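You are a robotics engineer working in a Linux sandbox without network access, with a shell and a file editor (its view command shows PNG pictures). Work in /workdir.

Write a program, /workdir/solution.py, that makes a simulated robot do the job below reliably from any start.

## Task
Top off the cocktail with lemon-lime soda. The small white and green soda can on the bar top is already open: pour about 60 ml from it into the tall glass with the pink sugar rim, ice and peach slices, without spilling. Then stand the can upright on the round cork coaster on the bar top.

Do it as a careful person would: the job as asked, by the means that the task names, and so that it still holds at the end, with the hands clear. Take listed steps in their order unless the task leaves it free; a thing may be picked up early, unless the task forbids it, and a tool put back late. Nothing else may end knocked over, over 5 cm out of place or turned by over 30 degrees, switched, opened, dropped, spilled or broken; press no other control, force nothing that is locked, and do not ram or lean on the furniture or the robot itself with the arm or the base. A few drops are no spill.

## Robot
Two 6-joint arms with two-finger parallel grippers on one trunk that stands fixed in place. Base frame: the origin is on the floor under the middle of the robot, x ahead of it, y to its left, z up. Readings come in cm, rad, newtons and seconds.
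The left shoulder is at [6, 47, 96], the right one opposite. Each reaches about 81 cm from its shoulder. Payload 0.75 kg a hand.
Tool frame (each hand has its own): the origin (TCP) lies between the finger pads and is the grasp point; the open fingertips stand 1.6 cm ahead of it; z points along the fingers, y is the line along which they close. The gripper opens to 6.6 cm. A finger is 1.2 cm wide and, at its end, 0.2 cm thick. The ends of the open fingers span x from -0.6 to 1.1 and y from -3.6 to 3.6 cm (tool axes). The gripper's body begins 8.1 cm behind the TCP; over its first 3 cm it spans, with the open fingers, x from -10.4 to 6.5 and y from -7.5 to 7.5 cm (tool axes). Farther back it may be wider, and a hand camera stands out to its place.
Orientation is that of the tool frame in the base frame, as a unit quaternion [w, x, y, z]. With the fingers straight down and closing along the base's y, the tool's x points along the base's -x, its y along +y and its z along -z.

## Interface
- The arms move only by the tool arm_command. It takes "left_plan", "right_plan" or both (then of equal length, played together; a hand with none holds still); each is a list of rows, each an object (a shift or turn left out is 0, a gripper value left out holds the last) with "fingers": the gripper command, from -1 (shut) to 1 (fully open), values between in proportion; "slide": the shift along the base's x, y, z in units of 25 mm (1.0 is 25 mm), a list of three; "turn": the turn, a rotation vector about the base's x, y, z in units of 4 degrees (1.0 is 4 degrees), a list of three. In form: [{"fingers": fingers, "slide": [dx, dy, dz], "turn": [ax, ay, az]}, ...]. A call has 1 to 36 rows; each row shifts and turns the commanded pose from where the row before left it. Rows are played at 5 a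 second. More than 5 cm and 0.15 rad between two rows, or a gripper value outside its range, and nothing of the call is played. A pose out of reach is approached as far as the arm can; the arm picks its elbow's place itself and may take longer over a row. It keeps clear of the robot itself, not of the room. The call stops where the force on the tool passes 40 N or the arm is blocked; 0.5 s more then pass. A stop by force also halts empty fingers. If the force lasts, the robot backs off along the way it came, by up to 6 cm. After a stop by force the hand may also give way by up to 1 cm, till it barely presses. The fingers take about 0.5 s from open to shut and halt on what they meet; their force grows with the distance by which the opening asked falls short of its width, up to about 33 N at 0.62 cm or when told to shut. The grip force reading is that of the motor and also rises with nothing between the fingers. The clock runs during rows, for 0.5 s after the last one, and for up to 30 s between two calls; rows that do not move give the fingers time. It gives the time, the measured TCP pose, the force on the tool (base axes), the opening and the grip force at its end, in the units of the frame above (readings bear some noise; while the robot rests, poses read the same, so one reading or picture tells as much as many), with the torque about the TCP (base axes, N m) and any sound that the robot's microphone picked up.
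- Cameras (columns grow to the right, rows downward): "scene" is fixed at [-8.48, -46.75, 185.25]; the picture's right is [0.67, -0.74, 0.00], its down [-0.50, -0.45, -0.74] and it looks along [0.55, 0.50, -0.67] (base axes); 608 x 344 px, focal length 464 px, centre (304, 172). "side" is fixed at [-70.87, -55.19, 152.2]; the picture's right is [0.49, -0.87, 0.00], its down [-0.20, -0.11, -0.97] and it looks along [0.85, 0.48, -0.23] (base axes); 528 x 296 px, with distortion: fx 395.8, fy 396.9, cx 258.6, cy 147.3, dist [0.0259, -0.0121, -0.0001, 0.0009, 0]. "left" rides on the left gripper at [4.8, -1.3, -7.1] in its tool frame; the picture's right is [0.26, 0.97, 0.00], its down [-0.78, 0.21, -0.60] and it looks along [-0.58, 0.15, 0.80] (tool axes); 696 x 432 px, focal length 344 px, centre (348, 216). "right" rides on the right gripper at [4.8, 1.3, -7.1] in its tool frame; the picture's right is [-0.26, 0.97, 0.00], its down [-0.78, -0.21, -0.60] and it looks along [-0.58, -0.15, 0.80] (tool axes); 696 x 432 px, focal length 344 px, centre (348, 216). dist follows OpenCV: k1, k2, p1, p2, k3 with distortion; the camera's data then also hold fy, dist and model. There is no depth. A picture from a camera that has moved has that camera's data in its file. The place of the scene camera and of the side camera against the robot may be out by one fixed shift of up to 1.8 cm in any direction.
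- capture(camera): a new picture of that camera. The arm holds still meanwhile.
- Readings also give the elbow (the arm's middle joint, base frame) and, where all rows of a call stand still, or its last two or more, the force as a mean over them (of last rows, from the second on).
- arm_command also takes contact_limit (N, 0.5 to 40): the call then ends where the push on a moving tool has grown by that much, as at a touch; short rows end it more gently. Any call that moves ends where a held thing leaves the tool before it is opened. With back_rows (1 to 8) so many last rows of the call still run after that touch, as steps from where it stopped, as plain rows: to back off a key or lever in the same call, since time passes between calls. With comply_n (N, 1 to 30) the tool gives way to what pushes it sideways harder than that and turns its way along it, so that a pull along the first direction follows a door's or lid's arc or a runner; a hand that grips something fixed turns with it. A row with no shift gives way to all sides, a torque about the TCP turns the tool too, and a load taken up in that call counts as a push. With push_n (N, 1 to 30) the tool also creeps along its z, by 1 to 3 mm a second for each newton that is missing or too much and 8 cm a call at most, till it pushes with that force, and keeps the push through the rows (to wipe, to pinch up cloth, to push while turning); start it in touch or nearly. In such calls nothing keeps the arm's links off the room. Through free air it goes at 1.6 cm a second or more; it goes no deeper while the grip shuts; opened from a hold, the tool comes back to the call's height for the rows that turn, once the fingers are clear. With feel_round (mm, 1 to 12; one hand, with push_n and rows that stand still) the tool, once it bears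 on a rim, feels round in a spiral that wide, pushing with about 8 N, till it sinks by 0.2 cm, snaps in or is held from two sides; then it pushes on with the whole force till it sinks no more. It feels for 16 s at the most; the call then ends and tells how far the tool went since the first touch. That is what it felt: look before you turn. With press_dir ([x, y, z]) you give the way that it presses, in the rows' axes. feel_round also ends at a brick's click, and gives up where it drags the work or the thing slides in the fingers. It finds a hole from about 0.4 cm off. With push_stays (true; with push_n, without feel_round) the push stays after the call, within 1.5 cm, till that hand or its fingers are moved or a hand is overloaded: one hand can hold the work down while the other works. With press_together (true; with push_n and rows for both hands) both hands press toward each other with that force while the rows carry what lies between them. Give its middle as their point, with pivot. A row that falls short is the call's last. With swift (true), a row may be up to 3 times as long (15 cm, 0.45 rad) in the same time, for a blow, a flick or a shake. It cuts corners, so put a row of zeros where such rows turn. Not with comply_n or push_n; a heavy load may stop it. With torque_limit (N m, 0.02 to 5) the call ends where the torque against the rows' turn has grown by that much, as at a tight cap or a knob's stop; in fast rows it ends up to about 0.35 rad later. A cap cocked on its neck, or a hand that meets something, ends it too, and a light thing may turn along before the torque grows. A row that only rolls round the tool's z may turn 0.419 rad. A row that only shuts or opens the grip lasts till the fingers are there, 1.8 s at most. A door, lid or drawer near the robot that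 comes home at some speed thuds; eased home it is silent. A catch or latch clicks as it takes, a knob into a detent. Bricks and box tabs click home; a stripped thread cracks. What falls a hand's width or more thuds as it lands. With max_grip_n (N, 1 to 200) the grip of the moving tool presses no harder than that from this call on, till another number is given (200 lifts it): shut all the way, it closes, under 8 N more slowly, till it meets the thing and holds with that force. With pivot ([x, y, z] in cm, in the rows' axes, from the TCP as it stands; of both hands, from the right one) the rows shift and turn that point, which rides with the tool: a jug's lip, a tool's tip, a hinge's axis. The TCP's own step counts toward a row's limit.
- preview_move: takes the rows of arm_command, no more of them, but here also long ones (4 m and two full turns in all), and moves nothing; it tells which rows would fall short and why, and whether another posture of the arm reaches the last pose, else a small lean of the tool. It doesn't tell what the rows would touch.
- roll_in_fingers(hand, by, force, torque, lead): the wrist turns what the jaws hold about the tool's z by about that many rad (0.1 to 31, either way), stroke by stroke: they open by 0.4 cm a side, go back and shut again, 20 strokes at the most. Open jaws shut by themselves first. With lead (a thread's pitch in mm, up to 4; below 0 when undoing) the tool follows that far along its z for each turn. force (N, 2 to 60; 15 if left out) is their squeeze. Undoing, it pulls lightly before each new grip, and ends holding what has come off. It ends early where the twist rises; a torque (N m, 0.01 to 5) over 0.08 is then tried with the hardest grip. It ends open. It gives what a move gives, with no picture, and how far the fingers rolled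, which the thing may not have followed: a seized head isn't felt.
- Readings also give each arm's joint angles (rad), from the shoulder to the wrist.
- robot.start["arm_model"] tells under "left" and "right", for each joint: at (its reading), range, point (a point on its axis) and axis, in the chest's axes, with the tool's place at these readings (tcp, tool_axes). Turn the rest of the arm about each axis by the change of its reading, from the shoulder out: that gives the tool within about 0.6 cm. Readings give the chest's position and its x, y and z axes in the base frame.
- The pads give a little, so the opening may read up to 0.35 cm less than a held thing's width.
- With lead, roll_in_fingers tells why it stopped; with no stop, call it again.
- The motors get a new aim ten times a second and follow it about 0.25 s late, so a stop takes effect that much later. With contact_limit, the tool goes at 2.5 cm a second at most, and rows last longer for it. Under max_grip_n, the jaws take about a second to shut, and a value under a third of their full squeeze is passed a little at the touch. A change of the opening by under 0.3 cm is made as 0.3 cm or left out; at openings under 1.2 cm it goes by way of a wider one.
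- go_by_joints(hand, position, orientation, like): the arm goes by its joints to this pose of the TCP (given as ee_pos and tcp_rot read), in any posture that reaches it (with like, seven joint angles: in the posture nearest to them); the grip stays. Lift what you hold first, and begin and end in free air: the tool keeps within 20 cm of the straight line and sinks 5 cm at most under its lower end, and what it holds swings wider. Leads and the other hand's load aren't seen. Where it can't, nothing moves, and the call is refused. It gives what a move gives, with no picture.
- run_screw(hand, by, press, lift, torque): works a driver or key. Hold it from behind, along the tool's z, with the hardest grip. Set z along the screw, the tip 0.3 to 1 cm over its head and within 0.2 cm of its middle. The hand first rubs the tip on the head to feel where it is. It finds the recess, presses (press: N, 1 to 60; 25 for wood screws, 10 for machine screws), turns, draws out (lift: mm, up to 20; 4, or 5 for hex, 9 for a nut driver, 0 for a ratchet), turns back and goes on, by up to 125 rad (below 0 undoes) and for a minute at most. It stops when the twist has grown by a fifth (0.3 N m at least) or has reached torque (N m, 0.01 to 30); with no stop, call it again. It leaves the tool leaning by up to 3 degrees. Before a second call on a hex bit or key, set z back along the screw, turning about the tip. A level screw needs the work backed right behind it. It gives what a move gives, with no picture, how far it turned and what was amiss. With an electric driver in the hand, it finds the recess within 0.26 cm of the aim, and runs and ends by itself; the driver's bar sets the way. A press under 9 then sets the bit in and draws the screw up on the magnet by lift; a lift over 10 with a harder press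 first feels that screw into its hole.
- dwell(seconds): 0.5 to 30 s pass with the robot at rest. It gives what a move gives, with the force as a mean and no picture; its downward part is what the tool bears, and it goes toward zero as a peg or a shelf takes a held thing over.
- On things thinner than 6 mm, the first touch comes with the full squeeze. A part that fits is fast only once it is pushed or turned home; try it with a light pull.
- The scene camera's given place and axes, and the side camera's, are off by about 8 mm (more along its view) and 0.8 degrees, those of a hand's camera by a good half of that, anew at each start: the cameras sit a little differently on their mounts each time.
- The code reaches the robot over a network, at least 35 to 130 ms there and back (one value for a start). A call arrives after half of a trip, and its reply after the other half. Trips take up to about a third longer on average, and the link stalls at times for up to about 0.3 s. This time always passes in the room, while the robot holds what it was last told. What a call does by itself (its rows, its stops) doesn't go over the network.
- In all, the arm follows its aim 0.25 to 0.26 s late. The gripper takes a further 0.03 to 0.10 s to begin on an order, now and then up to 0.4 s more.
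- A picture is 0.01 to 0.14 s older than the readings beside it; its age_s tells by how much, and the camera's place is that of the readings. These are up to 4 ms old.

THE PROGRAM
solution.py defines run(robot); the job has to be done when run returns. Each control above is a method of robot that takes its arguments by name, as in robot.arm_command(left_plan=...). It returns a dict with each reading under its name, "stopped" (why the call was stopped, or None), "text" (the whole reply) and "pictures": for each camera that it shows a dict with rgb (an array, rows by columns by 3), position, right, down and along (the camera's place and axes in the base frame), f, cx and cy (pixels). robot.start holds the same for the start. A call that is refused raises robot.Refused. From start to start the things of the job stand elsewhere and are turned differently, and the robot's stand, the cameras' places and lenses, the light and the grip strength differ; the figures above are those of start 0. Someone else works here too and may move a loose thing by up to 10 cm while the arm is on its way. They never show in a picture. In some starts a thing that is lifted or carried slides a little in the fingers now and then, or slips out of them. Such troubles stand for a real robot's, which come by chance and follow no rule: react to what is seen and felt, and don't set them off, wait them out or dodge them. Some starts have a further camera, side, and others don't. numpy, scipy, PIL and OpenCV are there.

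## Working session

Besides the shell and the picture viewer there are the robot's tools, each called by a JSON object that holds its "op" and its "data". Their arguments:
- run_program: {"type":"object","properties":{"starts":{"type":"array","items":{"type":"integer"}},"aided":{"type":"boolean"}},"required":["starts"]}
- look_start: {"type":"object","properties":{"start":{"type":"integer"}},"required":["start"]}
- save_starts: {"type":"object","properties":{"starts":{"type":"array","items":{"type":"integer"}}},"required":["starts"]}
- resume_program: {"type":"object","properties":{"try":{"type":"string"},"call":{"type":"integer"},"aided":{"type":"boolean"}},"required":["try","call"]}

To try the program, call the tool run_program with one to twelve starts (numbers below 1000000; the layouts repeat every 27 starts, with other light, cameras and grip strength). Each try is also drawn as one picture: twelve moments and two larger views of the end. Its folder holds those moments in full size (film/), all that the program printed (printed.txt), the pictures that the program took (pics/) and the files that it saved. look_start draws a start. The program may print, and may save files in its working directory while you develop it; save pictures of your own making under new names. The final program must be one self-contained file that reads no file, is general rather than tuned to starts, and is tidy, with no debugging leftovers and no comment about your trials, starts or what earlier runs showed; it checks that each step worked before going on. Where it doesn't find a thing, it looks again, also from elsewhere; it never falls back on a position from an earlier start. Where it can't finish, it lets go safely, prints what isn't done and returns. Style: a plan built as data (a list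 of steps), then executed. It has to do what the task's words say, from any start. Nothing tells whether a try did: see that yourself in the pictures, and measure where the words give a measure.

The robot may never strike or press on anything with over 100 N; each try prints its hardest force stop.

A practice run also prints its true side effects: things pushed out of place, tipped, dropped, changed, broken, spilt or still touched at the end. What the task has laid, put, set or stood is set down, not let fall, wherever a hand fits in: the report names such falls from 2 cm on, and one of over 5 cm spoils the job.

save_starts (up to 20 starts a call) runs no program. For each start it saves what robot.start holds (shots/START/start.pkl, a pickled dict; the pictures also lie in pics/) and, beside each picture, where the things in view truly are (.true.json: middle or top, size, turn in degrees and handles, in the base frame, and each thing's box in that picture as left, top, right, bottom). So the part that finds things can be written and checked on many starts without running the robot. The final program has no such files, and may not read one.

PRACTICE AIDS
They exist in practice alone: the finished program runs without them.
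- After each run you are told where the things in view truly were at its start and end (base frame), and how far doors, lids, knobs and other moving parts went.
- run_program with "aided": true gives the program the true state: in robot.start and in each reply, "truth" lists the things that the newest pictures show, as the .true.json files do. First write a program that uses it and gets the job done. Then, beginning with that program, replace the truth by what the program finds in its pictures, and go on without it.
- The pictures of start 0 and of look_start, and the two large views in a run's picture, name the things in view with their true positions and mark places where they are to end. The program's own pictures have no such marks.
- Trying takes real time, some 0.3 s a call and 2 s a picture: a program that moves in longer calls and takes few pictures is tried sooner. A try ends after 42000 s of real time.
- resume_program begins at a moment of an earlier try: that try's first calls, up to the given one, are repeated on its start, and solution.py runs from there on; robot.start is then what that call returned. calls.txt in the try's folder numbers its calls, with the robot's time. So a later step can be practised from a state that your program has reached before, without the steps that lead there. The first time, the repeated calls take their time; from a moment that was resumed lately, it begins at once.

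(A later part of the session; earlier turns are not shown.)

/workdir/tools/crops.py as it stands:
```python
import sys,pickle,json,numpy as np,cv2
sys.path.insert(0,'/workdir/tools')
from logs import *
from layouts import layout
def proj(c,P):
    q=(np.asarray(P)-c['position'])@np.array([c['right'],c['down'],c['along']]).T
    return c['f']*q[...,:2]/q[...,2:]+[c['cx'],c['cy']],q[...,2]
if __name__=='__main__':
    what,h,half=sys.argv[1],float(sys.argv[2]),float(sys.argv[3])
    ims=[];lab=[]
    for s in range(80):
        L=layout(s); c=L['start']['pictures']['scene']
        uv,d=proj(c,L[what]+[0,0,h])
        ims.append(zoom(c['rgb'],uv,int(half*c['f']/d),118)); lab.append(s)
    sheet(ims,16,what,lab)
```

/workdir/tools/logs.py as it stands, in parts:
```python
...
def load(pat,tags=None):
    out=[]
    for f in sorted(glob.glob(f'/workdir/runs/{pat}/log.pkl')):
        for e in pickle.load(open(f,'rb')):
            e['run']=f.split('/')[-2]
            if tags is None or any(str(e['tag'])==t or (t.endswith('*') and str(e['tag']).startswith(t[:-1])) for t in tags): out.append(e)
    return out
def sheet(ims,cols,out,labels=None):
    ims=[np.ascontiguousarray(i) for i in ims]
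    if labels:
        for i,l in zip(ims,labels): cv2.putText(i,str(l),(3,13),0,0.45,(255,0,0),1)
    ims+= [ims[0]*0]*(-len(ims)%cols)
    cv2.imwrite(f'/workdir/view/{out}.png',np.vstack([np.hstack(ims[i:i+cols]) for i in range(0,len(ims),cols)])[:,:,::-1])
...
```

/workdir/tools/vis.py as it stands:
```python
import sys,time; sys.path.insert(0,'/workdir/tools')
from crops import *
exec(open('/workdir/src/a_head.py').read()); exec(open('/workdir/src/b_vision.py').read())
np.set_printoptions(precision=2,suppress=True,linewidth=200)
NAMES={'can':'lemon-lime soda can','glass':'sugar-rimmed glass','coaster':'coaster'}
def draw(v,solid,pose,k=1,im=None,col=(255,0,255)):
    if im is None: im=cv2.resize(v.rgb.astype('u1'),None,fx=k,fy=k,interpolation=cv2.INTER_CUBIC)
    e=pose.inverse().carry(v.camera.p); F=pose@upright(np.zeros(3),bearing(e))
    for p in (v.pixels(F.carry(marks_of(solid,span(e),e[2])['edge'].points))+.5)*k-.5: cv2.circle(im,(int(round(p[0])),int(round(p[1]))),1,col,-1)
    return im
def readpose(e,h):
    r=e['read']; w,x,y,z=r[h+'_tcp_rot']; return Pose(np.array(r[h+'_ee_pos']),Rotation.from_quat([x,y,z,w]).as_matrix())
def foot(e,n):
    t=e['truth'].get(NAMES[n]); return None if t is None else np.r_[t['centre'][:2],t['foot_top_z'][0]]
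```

```bash
cd /workdir; cut -c1-200 runs/013_start4/dev.txt | grep -v scene; cat > /tmp/p.py <<'E'
import sys; sys.path.insert(0,'/workdir/tools')
from vis import *
ims=[];lab=[]
for run in('013_start17','013_start3','013_start8'):
    L=load(run,['p48','p63','back'])
    for e in L[:3]: ims.append(e['pic']['rgb'][::-1,::-1][:,40:660]); lab.append(e['run']+e['tag'])
sheet(ims,3,'a',lab)
E
python /tmp/p.py
```

```text
0 > find_things
1 > read_lid
4    right can 1.02 moved [-0.96  0.1   0.85] lean 2 err [0.91 0.9  0.89] tilt 0
4    mouth -75 lead 0.30 -70.0
4 > turn_can 149.1
4 > grasp -38.9 48.0
7    mount [-0.26  0.3  -0.11] 0.82
7    right can 1.20 moved [-1.12  0.46 -0.9 ] lean 4 err [-0.25  1.19 -0.02] tilt 0
9    right can 1.22 moved [-0.23 -0.22  0.08] lean 4 err [-0.42  0.98  0.06] tilt 0
11    right can 1.20 moved [ 0.07 -0.05  0.06] lean 4 err [-0.39  0.95  0.12] tilt 0
14    grip -1 5.4 [-0.01 -0.11 -0.12]
23    touch sank 2.4 lag 0.29 -> 1.15 [2.8, 0.0, 13.3]
23 > let_go
24    grip 1 6.61 [-0.16 -0.04  0.49]
26 > read_lid
29    right can 1.08 moved [ 1.33  0.67 -0.74] lean 1 err [ 1.66  0.92 -0.61] tilt 0
29    mouth 18 lead 0.08 21.0
32    right can 1.16 moved [0.14 0.07 0.17] lean 2 err [ 1.84  1.   -0.43] tilt 0
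32    mouth 24 lead 0.01 21.0
35    right can 1.22 moved [-0.19 -1.41  1.65] lean 2 err [0.96 0.3  1.22] tilt 0
35    mouth 18 lead 0.10 21.0
35 > turn_can 57.2
35 > grasp -21.4 48.0
38    mount [-0.01  0.02  0.03] 0.85
38    right can 1.18 moved [-1.47  1.2  -0.94] lean 4 err [-0.46  1.29  0.27] tilt 0
41    right can 1.30 moved [-0.08 -0.18 -0.05] lean 5 err [-0.62  1.08  0.22] tilt 0
43    right can 1.29 moved [-0.04 -0.04  0.06] lean 4 err [-0.64  1.08  0.28] tilt 0
46    grip -1 5.46 [0.13 0.12 0.1 ]
54    touch sank 2.0 lag 0.36 -> 1.37 [-1.2, -1.6, 17.0]
54 > let_go
55    grip 1 6.58 [-0.19  0.02  0.49]
57 > read_lid
60    right can 1.14 moved [ 0.78 -0.1   0.5 ] lean 2 err [0.81 0.56 0.79] tilt 0
60    mouth 72 lead 0.34 76.0
60 > grasp -5.7 30.0
63    mount [-0.01 -0.04  0.01] 0.78
63    right can 0.76 moved [ 0.7  0.9 -1.6] lean 4 err [ 1.4   1.33 -0.82] tilt 0
65   FAILED grasp the can is not where it was
65 > read_lid
68    right can 1.13 moved [0.01 0.14 0.01] lean 3 err [0.83 0.64 0.8 ] tilt 0
68    mouth 72 lead 0.36 76.0
68 > grasp -5.6 30.0
71    mount [-0.04  0.01  0.03] 0.78
71    right can 0.76 moved [-1.67  1.03 -0.72] lean 4 err [-0.88  1.53  0.07] tilt 0
73   FAILED grasp the can is not where it was
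73 > read_lid
76    right can 1.12 moved [-0.01 -0.03 -0.  ] lean 3 err [0.79 0.64 0.8 ] tilt 0
76    mouth 72 lead 0.36 76.0
76 > grasp -5.6 30.0
79    mount [ 0.03 -0.01 -0.04] 0.76
79    right can 0.90 moved [-1.88  1.18 -0.69] lean 4 err [-1.04  1.63  0.1 ] tilt 0
82    right can 1.25 moved [-0.01 -0.34 -0.21] lean 4 err [-1.02  1.32 -0.1 ] tilt 0
85    right can 1.22 moved [ 0.   -0.05  0.04] lean 4 err [-0.99  1.26 -0.06] tilt 0
88    grip -1 5.32 [0.05 0.11 0.05]
90   CALL stopped in row 5 (right hand): the held thing left the tool; the commanded pose is now the measured one ['stopped in row 5 (right hand): the held thing left the tool; the commanded pose is n
```

View /workdir/view/a.png

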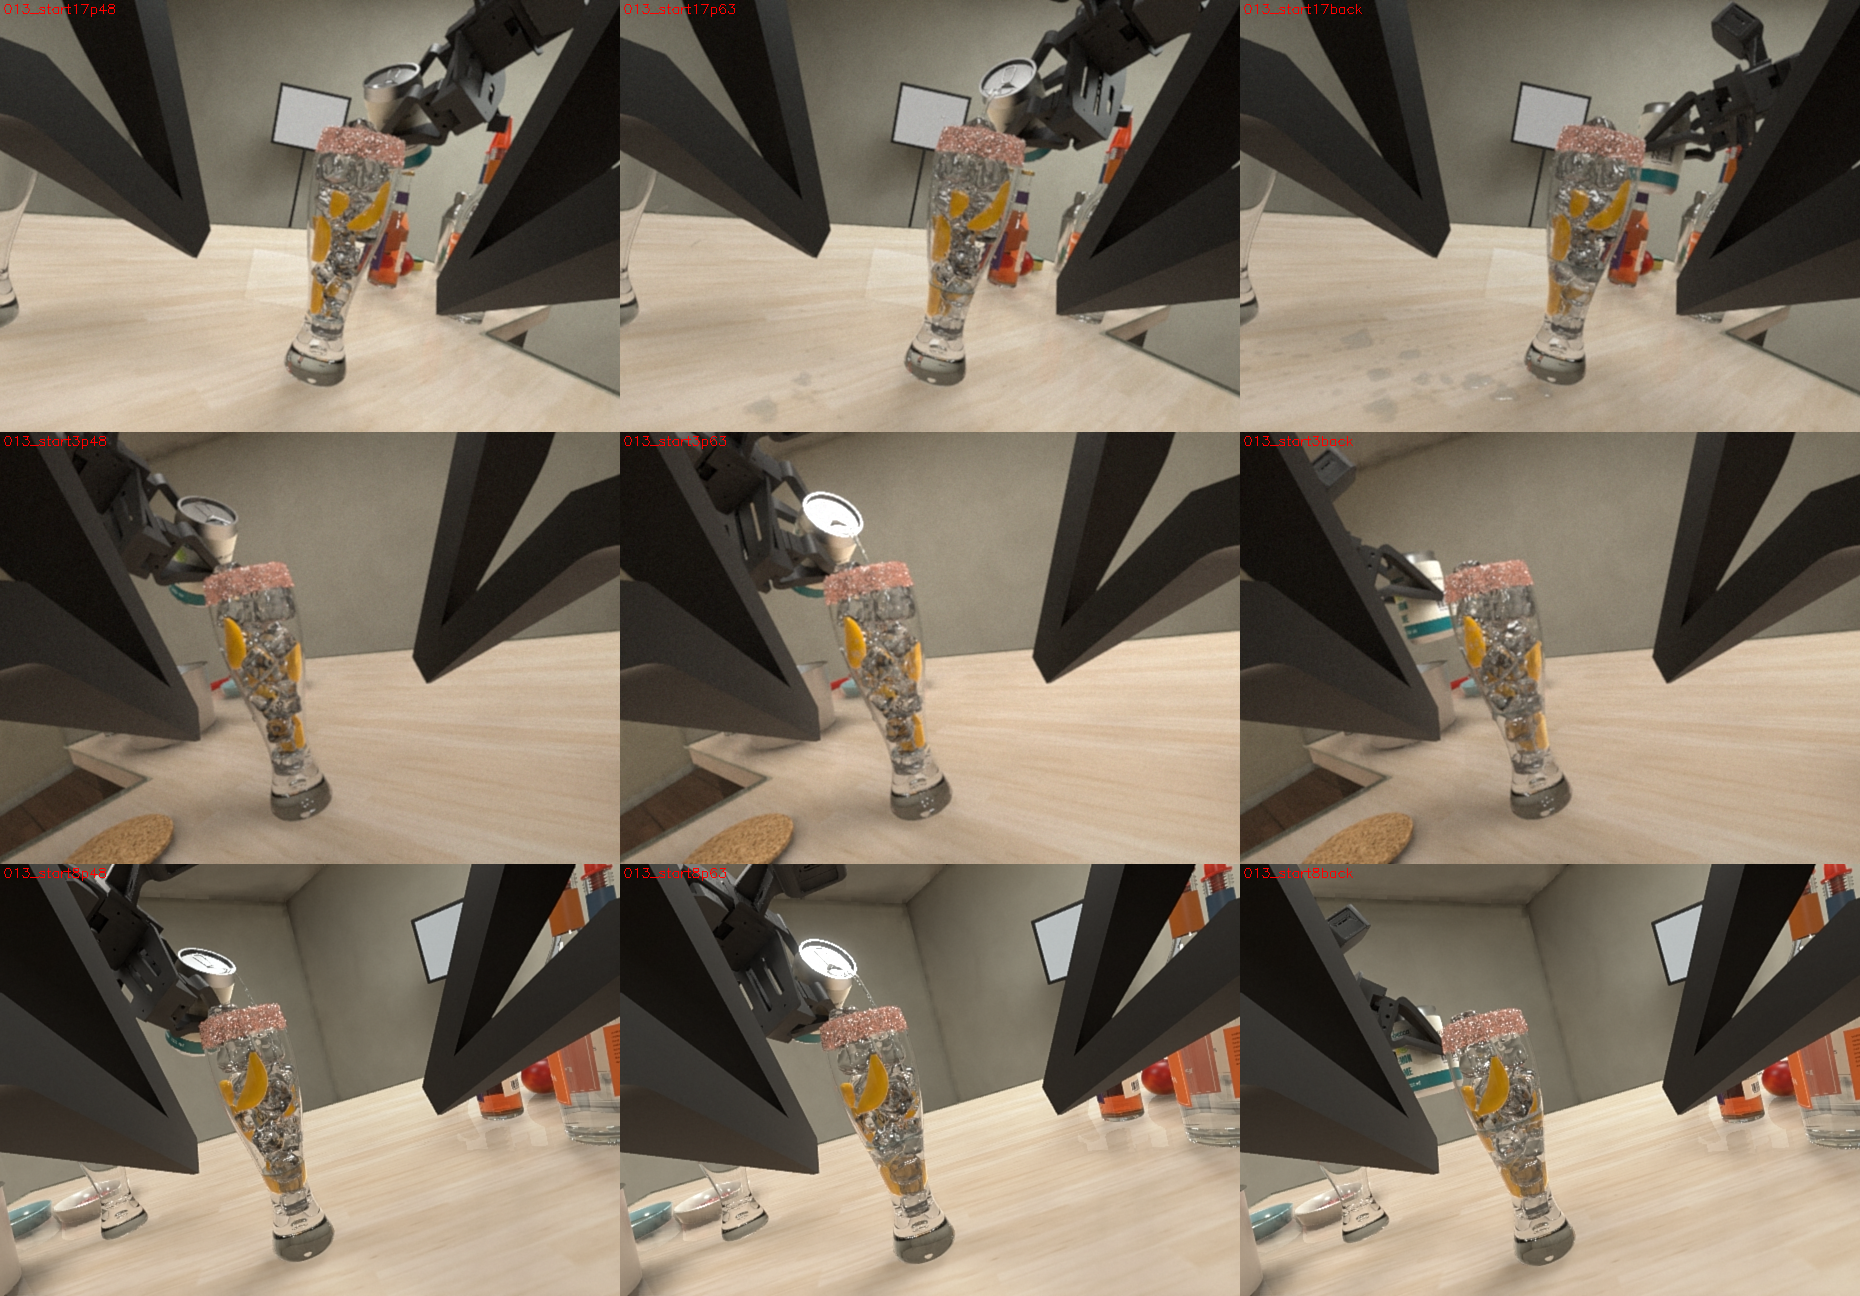

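```bash
cd /workdir && cat mk.sh && cat src/a_head.py && cat src/b_vision.py
```

```text
#!/bin/sh
cd /workdir && cat src/a_head.py src/b_vision.py src/c_motion.py src/d_job.py "$@" > solution.py && python -c "import solution"
"""Top off the cocktail with 60 ml of soda, then stand the can on the coaster.

One hand takes the can from the side, first turning it on the bar until its mouth
lies towards a finger, and pours by rolling. The other hand's camera watches: it
lines the can up with the glass and reads the level of the drink.
Lengths are in cm, volumes in ml, and angles in degrees except for joint angles.
"""
from collections import namedtuple

import cv2
import numpy as np
from scipy import ndimage
from scipy.optimize import least_squares
from scipy.spatial.transform import Rotation

UP = np.array([0.0, 0.0, 1.0])


class Failed(Exception):
    """A step could not be done."""


# ---------------------------------------------------------------- geometry

def unit(v):
    return v / np.linalg.norm(v, axis=-1, keepdims=True)


def spin(vector):
    """Rotation matrix of a rotation vector (rad)."""
    return cv2.Rodrigues(np.asarray(vector, float))[0]


def turn_of(matrix):
    """Rotation vector (rad) of a rotation matrix."""
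    return Rotation.from_matrix(matrix).as_rotvec()


def yawed(angle):
    return spin(UP * np.radians(angle))


def pitched(angle):
    return spin([0.0, np.radians(angle), 0.0])


def heading(angle):
    return yawed(angle)[:, 0]


def bearing(vector):
    return float(np.degrees(np.arctan2(vector[1], vector[0])))


def wrap(angle):
    return (angle + 180.0) % 360.0 - 180.0


def span(vector):
    """Length of the level part of a vector."""
    return float(np.hypot(vector[0], vector[1]))


def lean(axis):
    """Angle between a direction and the vertical."""
    return float(np.degrees(np.arccos(np.clip(axis[2], -1.0, 1.0))))


class Pose(namedtuple("Pose", "p R")):
    """A frame: its origin p and its axes, the columns of R."""

    def __matmul__(self, other):
        return Pose(self.p + self.R @ other.p, self.R @ other.R)

    def inverse(self):
        return Pose(-self.R.T @ self.p, self.R.T)

    def carry(self, points):
        return np.asarray(points, float) @ self.R.T + self.p

    def shifted(self, by):
        return Pose(self.p + by, self.R)


def upright(foot, yaw=0.0):
    return Pose(np.array(foot, float), yawed(yaw))


def hand_pose(point, azimuth, pitch):
    """Tool at a point, its fingers heading along azimuth and dipping by pitch."""
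    return Pose(np.array(point, float), yawed(azimuth) @ pitched(90.0 + pitch))


def blend(a, b, share):
    return Pose(a.p + share * (b.p - a.p), spin(share * turn_of(b.R @ a.R.T)) @ a.R)


def gap(a, b):
    """Distance and angle between two poses."""
    return np.linalg.norm(b.p - a.p), np.degrees(np.linalg.norm(turn_of(b.R @ a.R.T)))




# ---------------------------------------------------------------- seeing

BAR = 94.5                              # height of the bar top
WORK_MIDDLE = np.array([50.0, -8.0, BAR])
SWARM = 120                             # poses that compete in a fit
WORK_SPREAD = (32.0, 48.0, 0.0)         # half the size of the part of the bar that is searched

# A colour is a soft range of redness, yellowness and lightness, relative to the bar top.
ANY = (-9, -8, 8, 9)
COLOURS = {
    "teal": ((-9, -8, -0.25, -0.08), (-0.5, -0.3, 0.05, 0.2), (-9, -8, -0.3, 0.0)),
    "pink": ((0.05, 0.12, 0.3, 0.45), (-0.2, -0.08, 0.04, 0.1), (-1.3, -0.9, 0.3, 0.5)),
    "cork": ((0.02, 0.08, 0.2, 0.3), (0.08, 0.17, 0.35, 0.5), (-0.9, -0.55, 0.3, 0.5)),
    "peach": ((0.0, 0.08, 0.3, 0.42), (0.2, 0.4, 8, 9), (-1.2, -0.8, 8, 9)),
    "dusky": (ANY, ANY, (-1.3, -0.9, -0.35, -0.1)),
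    "pale": ((-0.2, -0.1, 0.04, 0.1), (-0.3, -0.2, 0.08, 0.16), (-1.0, -0.5, 8, 9)),
}

# A round thing: its profile (radius, height) from the foot over the top, the weights of the
# circles at the profile's corners, and the weights of colours on its stretches and beside them.
Solid = namedtuple("Solid", "name profile circles outline paint beside")
CAN = Solid(
    "can", [(2.4, 0.0), (2.84, 0.83), (2.84, 2.4), (2.84, 3.2), (2.84, 8.62), (2.57, 9.9), (0.0, 9.9)],
    circles={1: 0.1, 2: 0.15, 4: 0.15, 5: 0.3}, outline={1: 0.1, 3: 0.25},
    paint={(0, "teal"): -0.15, (1, "teal"): 0.6, (2, "teal"): -0.2, (3, "pale"): 0.15, (5, "teal"): -0.4},
    beside={(1, "teal"): -0.4})
GLASS = Solid(
    "glass", [(3.0, 0.0), (3.0, 0.5), (1.95, 4.3), (2.2, 8.0), (3.05, 12.0), (3.8, 16.0), (3.97, 20.35), (3.7, 22.7)],
    circles={1: 0.1, 6: 0.1, 7: 0.15}, outline={1: 0.1, 3: 0.04, 4: 0.04, 5: 0.04, 6: 0.15},
    paint={(6, "pink"): 0.6, (5, "pink"): -0.3, (2, "dusky"): 0.15, (3, "dusky"): 0.15,
           (3, "peach"): 0.3, (4, "peach"): 0.3},
    beside={(6, "pink"): -0.4, (2, "dusky"): -0.1, (3, "dusky"): -0.1})
COASTER = Solid(
    "coaster", [(5.0, 0.0), (5.0, 0.6), (3.0, 0.6), (0.0, 0.6)],
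    circles={1: 0.4}, outline={}, paint={(1, "cork"): 0.7, (2, "cork"): 0.1}, beside={(0, "cork"): -0.7})

Marks = namedtuple("Marks", "points tangents weights")


def circle(radius, height, angles):
    return np.stack(np.broadcast_arrays(radius * np.cos(angles), radius * np.sin(angles), height), axis=-1)


def mirrored_lines(*lines):
    """Edge marks along polygonal lines and along their mirror images in y."""
    points, tangents = [], []
    for line in [np.multiply(line, (1, side, 1)) for line in lines for side in (-1, 1)]:
        for a, b in zip(line, line[1:]):
            count = int(np.linalg.norm(b - a) / 0.12) + 1
            points += list(a + np.outer((np.arange(count) + 0.5) / count, b - a))
            tangents += [unit(b - a)] * count
    return {"edge": Marks(np.array(points), np.array(tangents), np.full(len(points), 1 / len(points)))}


LID = mirrored_lines(
    [(0.35, 0.4, 9.7), (-1.25, 0.6, 9.7), (-1.62, 0.35, 9.7), (-1.65, 0.0, 9.7)],
    [(0.55, 0.0, 9.65), (0.55, 0.45, 9.65), (1.45, 1.3, 9.65)],
    [(0.72, 0.0, 9.4), (0.9, 0.6, 9.4), (1.4, 0.88, 9.4), (1.9, 0.6, 9.4), (2.08, 0.0, 9.4)])
FINGERS = mirrored_lines(
    [(-0.7, 3.3, 0.0), (-0.45, 3.3, 1.6), (0.45, 3.3, 1.6)], [(0.45, 3.82, 1.6), (0.92, 4.1, 0.0)])


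def marks_of(solid, away, above):
    """Where a solid shows edges and colours to an eye at (away, 0, above) in its frame."""
    profile, found = np.array(solid.profile), {}

    def limb(stretch, radius, height):
        """Angle from the front at which the surface turns out of sight."""
        widening, rise = profile[stretch + 1] - profile[stretch]
        return np.arccos(np.clip((radius + widening * (above - height) / max(rise, 1e-6)) / away, -1, 1))

    def along(stretch, count):
        shares = (np.arange(count)[:, None] + 0.5) / count
        return (profile[stretch] + shares * (profile[stretch + 1] - profile[stretch])).T

    def add(kind, points, weight, tangents=0.0):
        points = points.reshape(-1, 3)
        found.setdefault(kind, []).append(
            (points, np.broadcast_to(tangents, points.shape), np.full(len(points), weight / len(points))))

    for corner, weight in solid.circles.items():
        radius, height = profile[corner]
        on_top = height == profile[-1, 1] and above > height
        angles = np.linspace(-0.97, 0.97, 40 if on_top else 20) * (np.pi if on_top else limb(corner - 1, radius, height))
        add("edge", circle(radius, height, angles), weight, circle(1.0, 0.0, angles + np.pi / 2))
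    for stretch, weight in solid.outline.items():
        radius, height = along(stretch, 8)
        widening, rise = unit(profile[stretch + 1] - profile[stretch])
        for side in (-1, 1):
            angles = side * limb(stretch, radius, height)
            add("edge", circle(radius, height, angles), weight / 2, circle(widening, rise, angles))
    for (stretch, colour), weight in solid.paint.items():
        radius, height = along(stretch, 3)
        add(colour, circle(radius, height, np.linspace(-0.88, 0.88, 11)[:, None] * limb(stretch, radius, height)), weight)
    for (stretch, colour), weight in solid.beside.items():
        radius, height = along(stretch, 3)
        angles = np.array([-1.0, 1.0])[:, None] * limb(stretch, radius, height)
        if solid is COASTER:
            angles = np.linspace(-np.pi, np.pi, 12, endpoint=False)[:, None]
        add(colour, circle(radius + np.array([0.2, 0.9])[:, None, None], height, angles), weight)
    return {kind: Marks(*map(np.concatenate, zip(*parts))) for kind, parts in found.items()}


class View:
    """One picture, its camera, and the fitting of solids to it."""

    def __init__(self, picture, shift=0.0):
        self.camera = Pose(np.array(picture["position"]) + shift,
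                           np.array([picture["right"], picture["down"], picture["along"]]).T)
        self.focal, self.centre = picture["f"], np.array([picture["cx"], picture["cy"]]) - 0.5
        self.rgb = picture["rgb"].astype(np.float32)
        self.log = np.log(self.rgb / self.bar_colour() + 0.12) - np.float32(np.log(1.12))
        self.maps = {}

    def pixels(self, points):
        local = (points - self.camera.p) @ self.camera.R
        return self.focal * local[..., :2] / np.maximum(local[..., 2:], 0.1) + self.centre

    def sample(self, image, points):
        """Values of an image where points (rows by columns by 3) appear; zero outside it."""
        return cv2.remap(image, self.pixels(points).astype(np.float32), None, cv2.INTER_LINEAR)

    def bar_colour(self):
        colours = self.sample(self.rgb, grid(WORK_MIDDLE, (20, 35, 0), 0.7)[None])[0]
        colours = colours[(colours[:, 1] > 70) & (colours.max(axis=1) < 250)]
        if len(colours) < 100:
            colours = self.rgb[self.rgb.max(axis=2) < 250]
        return np.median(colours[colours[:, 1] >= 0.7 * np.percentile(colours[:, 1], 80)], axis=0)

    def map(self, kind, blur):
        """How much each pixel has of a colour, or its edge as a vector of twice the angle."""
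        if (kind, blur) not in self.maps:
            if kind == "edge":
                smooth = cv2.GaussianBlur(self.log, (0, 0), blur)
                down, right = np.gradient(smooth * np.float32(blur ** 0.7), axis=(0, 1))
                doubled = np.dstack([(right ** 2 - down ** 2).sum(axis=2), (2 * right * down).sum(axis=2)])
                strength = np.sqrt(np.linalg.norm(doubled, axis=2, keepdims=True)) + 1e-6
                image = doubled / (strength * (strength + 0.05))
            else:
                red, green, blue = cv2.split(cv2.GaussianBlur(self.log, (0, 0), 0.8))
                shares = [np.interp(channel, limits, (0, 1, 1, 0))
                          for channel, limits in zip((red - green, green - blue, green), COLOURS[kind])]
                image = cv2.GaussianBlur(np.prod(shares, axis=0), (0, 0), blur)
            self.maps[kind, blur] = image.astype(np.float32)
        return self.maps[kind, blur]

    def match(self, marks, origins, frames, coarseness):
        """How well the picture shows marks at each origin, with the rows of its frame as axes."""
        pixels = coarseness * self.focal / np.median(np.linalg.norm(origins - self.camera.p, axis=1))
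        blur = 0.8 * 1.5 ** max(0, round(np.log(pixels / 0.8) / np.log(1.5)))
        total = np.zeros(len(origins))
        for kind, (points, tangents, weights) in marks.items():
            points = origins[:, None] + points @ frames
            values = self.sample(self.map(kind, blur), points)
            if kind == "edge":
                run = unit(self.pixels(points + 0.05 * tangents @ frames) - self.pixels(points) + 1e-9)
                values = (values[..., 0] * (run[..., 1] ** 2 - run[..., 0] ** 2)
                          - values[..., 1] * 2 * run[..., 0] * run[..., 1])
            total += values @ weights
        return total

    def find(self, solid, guess, spread, sway=0.0):
        """Best pose of a solid within spread cm and about sway degrees of a guess, and its score."""
        def rate(places, coarseness):
            feet, tips = places[:, :3], places[:, 3:]
            axes = unit(guess.R[:, 2] + np.radians(sway) * tips @ guess.R[:, :2].T)
            above = ((self.camera.p - feet) * axes).sum(axis=1, keepdims=True)
            front = self.camera.p - feet - above * axes
            marks = marks_of(solid, np.median(np.linalg.norm(front, axis=1)), np.median(above))
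            frames = np.stack([unit(front), np.cross(axes, unit(front)), axes], axis=1)
            stray = np.maximum(np.abs(feet - guess.p) - spread, 0.0).sum(axis=1)
            return self.match(marks, feet, frames, coarseness) - stray - 0.01 * (tips ** 2).sum(axis=1)

        step = max(0.3, (np.prod(np.maximum(spread, 0.5)) / 1200) ** (1 / 3))
        places = np.pad(grid(guess.p, spread, step), ((0, 0), (0, 2)))
        best, score = evolve(rate, places[np.argsort(-rate(places, step / 3))],
                             np.r_[np.minimum(spread, step / 4), 0.5, 0.5])
        return Pose(best[:3], guess.R @ spin(np.radians(sway) * np.array([-best[4], best[3], 0.0]))), score

    def mouth(self, can):
        """The can's pose turned so that x points to its mouth, and the lead over other turns."""
        yaws = np.arange(0.0, 360.0, 3.0)
        frames = np.array([(can.R @ yawed(yaw)).T for yaw in yaws])
        scores = np.max([self.match(LID, np.tile(origin, (len(yaws), 1)), frames, 0.03)
                         for origin in grid(can.p, (0.21, 0.21, 0.0), 0.07)], axis=0)
        best = yaws[scores.argmax()]
        return can @ upright(np.zeros(3), best), scores.max() - scores[np.abs(wrap(yaws - best)) > 25].max()

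    def mount_error(self, tool):
        """How far the open fingers appear from their place in the tool frame, and the score."""
        def rate(shifts, coarseness):
            return (self.match(FINGERS, tool.carry(shifts), tool.R.T, coarseness / 3)
                    - 0.02 * (shifts ** 2).sum(axis=1))

        shifts = grid(np.zeros(3), (1.3, 1.3, 1.3), 0.2)
        return evolve(rate, shifts[np.argsort(-rate(shifts, 0.2))], np.full(3, 0.05))


def evolve(rate, ranked, jitter):
    """Best place and its merit, by differential evolution on ever finer pictures."""
    random = np.random.default_rng(0)
    swarm = np.resize(ranked[:SWARM], (SWARM, len(jitter))) + random.normal(size=(SWARM, len(jitter))) * jitter
    for coarseness in (0.2, 0.1, 0.04):
        merit = rate(swarm, coarseness)
        for _ in range(14):
            leaders = swarm[random.choice(np.argsort(merit)[-SWARM // 6:], SWARM)]
            stride = random.uniform(0.2, 0.8, (SWARM, 1))
            trials = swarm + stride * (leaders - swarm + random.permutation(swarm) - random.permutation(swarm))
            rating = rate(trials, coarseness)
            better = rating > merit
            swarm[better], merit[better] = trials[better], rating[better]
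    return swarm[merit.argmax()], merit.max()


def grid(middle, spread, step):
    ticks = [np.arange(-(half // step), half // step + 1) * step for half in spread]
    return middle + np.stack(np.meshgrid(*ticks), axis=-1).reshape(-1, 3)
```

```bash
cd /workdir && cat src/c_motion.py
```

```text
# ---------------------------------------------------------------- arms

# Balls (x, y, z, radius in the tool frame) that cover fingers, rail, mount, camera and wrist.
HAND_BALLS = np.array(
    [(0, side * y, z, r) for side in (-1, 1)
     for y, z, r in ((3.4, 0.8, 0.8), (3.8, -1.5, 1.1), (4.4, -4.0, 1.6), (5.0, -6.5, 2.0),
                     (5.4, -9.6, 2.6), (2.0, -9.6, 2.8))]
    + [(-4.5, 0, -11.0, 2.6), (-8.0, 0, -10.5, 3.0), (4.6, 0, -8.6, 2.2), (0, 0, -14.0, 4.0)])
LENS = np.array([4.8, 0.0, -7.1])       # the hand camera, roughly, in the tool frame
SHOULDER = 1            # index of the joint that lifts the whole arm
SHOULDER_LAG = 0.00062  # rad by which friction holds it back on the way up, per cm of reach
LOAD_SAG = 0.00010      # rad by which the can draws it down, per cm of reach
LEAST_GRIP = 4.8        # opening below which the fingers are not round the can

Column = namedtuple("Column", "foot radius height")


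class Chain:
    """Forward and inverse kinematics of one arm."""

    def __init__(self, model, chest):
        self.at = np.array(model["at"])
        self.limits = np.array(model["range"])
        self.moving = [i for i, axis in enumerate(model["axis"]) if any(axis)]
        self.points = chest.carry(model["point"])
        self.axes = np.array(model["axis"]) @ chest.R.T
        self.tool = chest @ Pose(np.array(model["tcp"]), np.array(model["tool_axes"]).T)

    def forward(self, q):
        """Tool pose, and a point and the axis of each joint."""
        frame, points, axes = upright(np.zeros(3)), [], []
        for i in self.moving:
            points.append(frame.carry(self.points[i]))
            axes.append(frame.R @ self.axes[i])
            turn = spin(axes[-1] * (q[i] - self.at[i]))
            frame = Pose(points[-1] - turn @ points[-1], turn) @ frame
        return frame @ self.tool, np.array(points), np.array(axes)

    def inverse(self, pose, seed):
        """Joint angles next to seed that reach the pose, or None."""
        q = np.array(seed, float)
        for _ in range(40):
            tool, points, axes = self.forward(q)
            error = np.r_[(pose.p - tool.p) / 30.0, turn_of(pose.R @ tool.R.T)]
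            if np.linalg.norm(error) < 5e-4:
                return q
            jacobian = np.vstack([np.cross(axes, tool.p - points).T / 30.0, axes.T])
            step = jacobian.T @ np.linalg.solve(jacobian @ jacobian.T + 1e-3 * np.eye(6), error)
            q[self.moving] += step * min(1.0, 0.4 / np.abs(step).max())
            q = np.clip(q, self.limits[:, 0], self.limits[:, 1])
        return None

    def trace(self, poses, seed):
        """Joint angles along a path, or None if it leaves the reach or flips the wrist."""
        track = []
        for pose in poses:
            seed = self.inverse(pose, seed)
            if seed is None or seed[3] < 0.3 or seed[5] < 0.15:
                return None
            track.append(seed)
        return track


class Arm:
    """One arm: its readings, its paths and its commands."""

    def __init__(self, robot, name):
        start = robot.start
        chest = Pose(np.array(start["chest position"]), np.array(start["chest axes"]).T)
        self.robot, self.name = robot, name
        self.chain = Chain(start["arm_model"][name], chest)
        self.shoulder = self.chain.points[SHOULDER]
        self.inward = -np.sign(self.shoulder[1])  # sense of a turn towards the other arm
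        self.held = None                          # pose of the can in the tool frame
        self.offset = np.zeros(3)                 # where this arm finds a thing, less its mapped place
        self.mount = np.zeros(3)                  # its camera's true place less the given one, tool axes
        self.read(start)
        self.resync()
        self.home = self.pose

    def read(self, reply):
        w, x, y, z = reply[self.name + "_tcp_rot"]
        self.pose = Pose(np.array(reply[self.name + "_ee_pos"]),
                         Rotation.from_quat([x, y, z, w]).as_matrix())
        self.q = np.array(reply[self.name + "_joint angles"])
        self.opening = reply[self.name + "_grip_width"]
        self.clock = reply["clock"]

    def resync(self):
        """Take the measured pose as the commanded one, as the robot does after a stop."""
        self.aim = self.commanded = self.pose
        self.lead = 0.0

    def radial(self, point):
        return bearing(point - self.shoulder)

    def reach(self, point):
        return span(point - self.shoulder)

    def around(self, azimuth, reach, height):
        return np.r_[(self.shoulder + reach * heading(azimuth))[:2], height]

    def line(self, a, b, step=1.5, swing=4.0):
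        """Poses along a straight line, easing in and out."""
        distance, angle = gap(a, b)
        count = int(np.ceil(1.3 * max(distance / step, angle / swing, 0.1)))
        shares = np.arange(1, count + 1) / count
        return [blend(a, b, s) for s in shares - 0.3 * np.sin(2 * np.pi * shares) / (2 * np.pi)]

    def arc(self, a, b, step=2.0, swing=5.0):
        """Poses along a sweep about the shoulder."""
        pivot = upright(np.r_[self.shoulder[:2], 0.0])
        first, last = self.radial(a.p), self.radial(b.p)
        flat_a, flat_b = ((pivot @ upright(np.zeros(3), azimuth)).inverse() @ pose
                          for azimuth, pose in ((first, a), (last, b)))
        distance, angle = gap(flat_a, flat_b)
        distance += np.radians(abs(last - first)) * max(flat_a.p[0], flat_b.p[0])
        count = int(np.ceil(max(distance / step, (angle + abs(last - first)) / swing, 1.0)))
        shares = np.arange(1, count + 1) / count
        return [pivot @ upright(np.zeros(3), first + s * (last - first)) @ blend(flat_a, flat_b, s)
                for s in shares - 0.3 * np.sin(2 * np.pi * shares) / (2 * np.pi)]

    def balls(self, q):
        """Centres and radii of balls that cover the arm and what it holds."""
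        tool, joints, _ = self.chain.forward(q)
        centres = [tool.carry(HAND_BALLS[:, :3]), np.linspace(joints[2], joints[4], 7),
                   np.linspace(joints[4], joints[5], 3)]
        radii = [HAND_BALLS[:, 3], np.full(10, 4.5)]
        if self.held is not None:
            centres.append((tool @ self.held).carry(np.outer([2.0, 5.0, 8.0], UP)))
            radii.append(np.full(3, 3.2))
        return np.vstack(centres), np.concatenate(radii)

    def clearance(self, track, columns):
        """Least distance between the arm, along a joint track, and some upright columns."""
        least = np.inf
        for q in track:
            centres, radii = self.balls(q)
            for foot, radius, height in columns:
                aside = np.maximum(np.linalg.norm((centres - foot)[:, :2], axis=1) - radius, 0.0)
                above = np.maximum(centres[:, 2] - foot[2] - height, 0.0)
                least = min(least, (np.hypot(aside, above) - radii).min())
        return least

    def route(self, goal, columns, margin=5.0):
        """A path to the goal that clears the columns: direct, else drawn in and raised."""
        start, best = self.aim, None
        ends = (start, goal)
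        nearer = min(self.reach(end.p) for end in ends)
        higher = max(end.p[2] for end in ends)
        ways = [[]]
        for reach, height in ((nearer, higher), (max(nearer - 6, 22), higher + 4),
                              (max(nearer - 14, 22), higher + 4), (max(nearer - 22, 22), higher + 8)):
            raised = [Pose(np.r_[end.p[:2], height], end.R) for end in ends]
            drawn_in = [Pose(self.around(self.radial(end.p), reach, height), end.R) for end in ends]
            ways += [raised, drawn_in, raised[:1] + drawn_in + raised[1:]]
        for way in ways:
            stops = [start] + way + [goal]
            path = [pose for a, b in zip(stops, stops[1:]) if max(gap(a, b)) > 0.1 for pose in self.arc(a, b)]
            track = self.chain.trace(path or [goal], self.q)
            if track is None:
                continue
            room = self.clearance(track, columns)
            if best is None or room > best[0]:
                best = (room, path or [goal])
            if room >= min(margin, self.clearance([track[0], track[-1]], columns) - 0.2):
                break
        return best[1] if best is not None and best[0] > 0.5 else None

    def command(self, rows):
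        """Play rows, and fail if they are stopped or the can is lost."""
        for first in range(0, len(rows), 36):
            reply = self.robot.arm_command(**{self.name + "_plan": rows[first:first + 36]})
            self.read(reply)
            if reply["stopped"]:
                self.resync()
            if self.held is not None and self.opening < LEAST_GRIP:
                self.held = None
                raise Failed("the can slipped out of the fingers")
            if reply["stopped"]:
                raise Failed("the %s arm was stopped: %s" % (self.name, reply["stopped"]))

    def follow(self, path, trim=0.0):
        """Go along a path, leading the shoulder by what friction will hold it back."""
        rows, q, lifted = [], self.q, self.q[SHOULDER]
        for pose in path:
            q = self.chain.inverse(pose, q)
            if q is None:
                raise Failed("the %s arm cannot reach where it has to go" % self.name)
            wanted = self.lead
            if abs(q[SHOULDER] - lifted) > 0.004:
                rising, lifted = q[SHOULDER] < lifted, q[SHOULDER]
                wanted = self.reach(pose.p) * (SHOULDER_LAG * rising + LOAD_SAG * (self.held is not None))
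            repeats = 1 if pose is not path[-1] else int(abs(wanted - self.lead) / 0.02) + 1
            for _ in range(repeats):
                self.lead += np.clip(wanted - self.lead, -0.02, 0.02)
                order = q + trim
                order[SHOULDER] -= self.lead
                target = self.chain.forward(order)[0]
                rows += rows_between(self.commanded, target)
                self.commanded = target
        self.aim = path[-1]
        self.command(rows)

    def settle(self, within=0.3, tries=4):
        """Take out what the soft joints still lack of the pose aimed at."""
        trim = np.zeros(7)
        for _ in range(tries):
            distance, angle = gap(self.pose, self.aim)
            wanted = self.chain.inverse(self.aim, self.q)
            if (distance < within and angle < 1.5) or wanted is None:
                return
            lack = wanted - self.q
            if lack[SHOULDER] * (self.lead - 0.5 * SHOULDER_LAG * self.reach(self.aim.p)) > 0:
                lack[SHOULDER] = trim[SHOULDER] = 0.0
            trim = np.clip(trim + 0.8 * lack, -0.03, 0.03)
            self.follow([self.aim], trim)

    def move(self, goal, step=1.5):
        self.follow(self.line(self.aim, goal, step))

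    def grip(self, fingers):
        self.command([{"fingers": fingers}] * 5)

    def touch_down(self, deepest):
        """Sink in small steps until the hand stays behind, because what it holds stands."""
        lag = self.pose.p[2] - self.aim.p[2]
        for _ in range(int(deepest / 0.4)):
            self.follow([self.aim.shifted(-0.4 * UP)])
            behind = self.pose.p[2] - self.aim.p[2]
            lag = min(lag, behind)
            if behind > max(lag, 0.0) + 0.7:
                return
        raise Failed("the can did not come to stand")


def rows_between(a, b):
    """Rows of arm_command that take the commanded pose from a to b."""
    distance, angle = gap(a, b)
    count = int(max(distance / 4.5, angle / 8.0)) + 1
    return [{"slide": ((b.p - a.p) / 2.5 / count).tolist(),
             "turn": (np.degrees(turn_of(b.R @ a.R.T)) / 4.0 / count).tolist()}] * count
```

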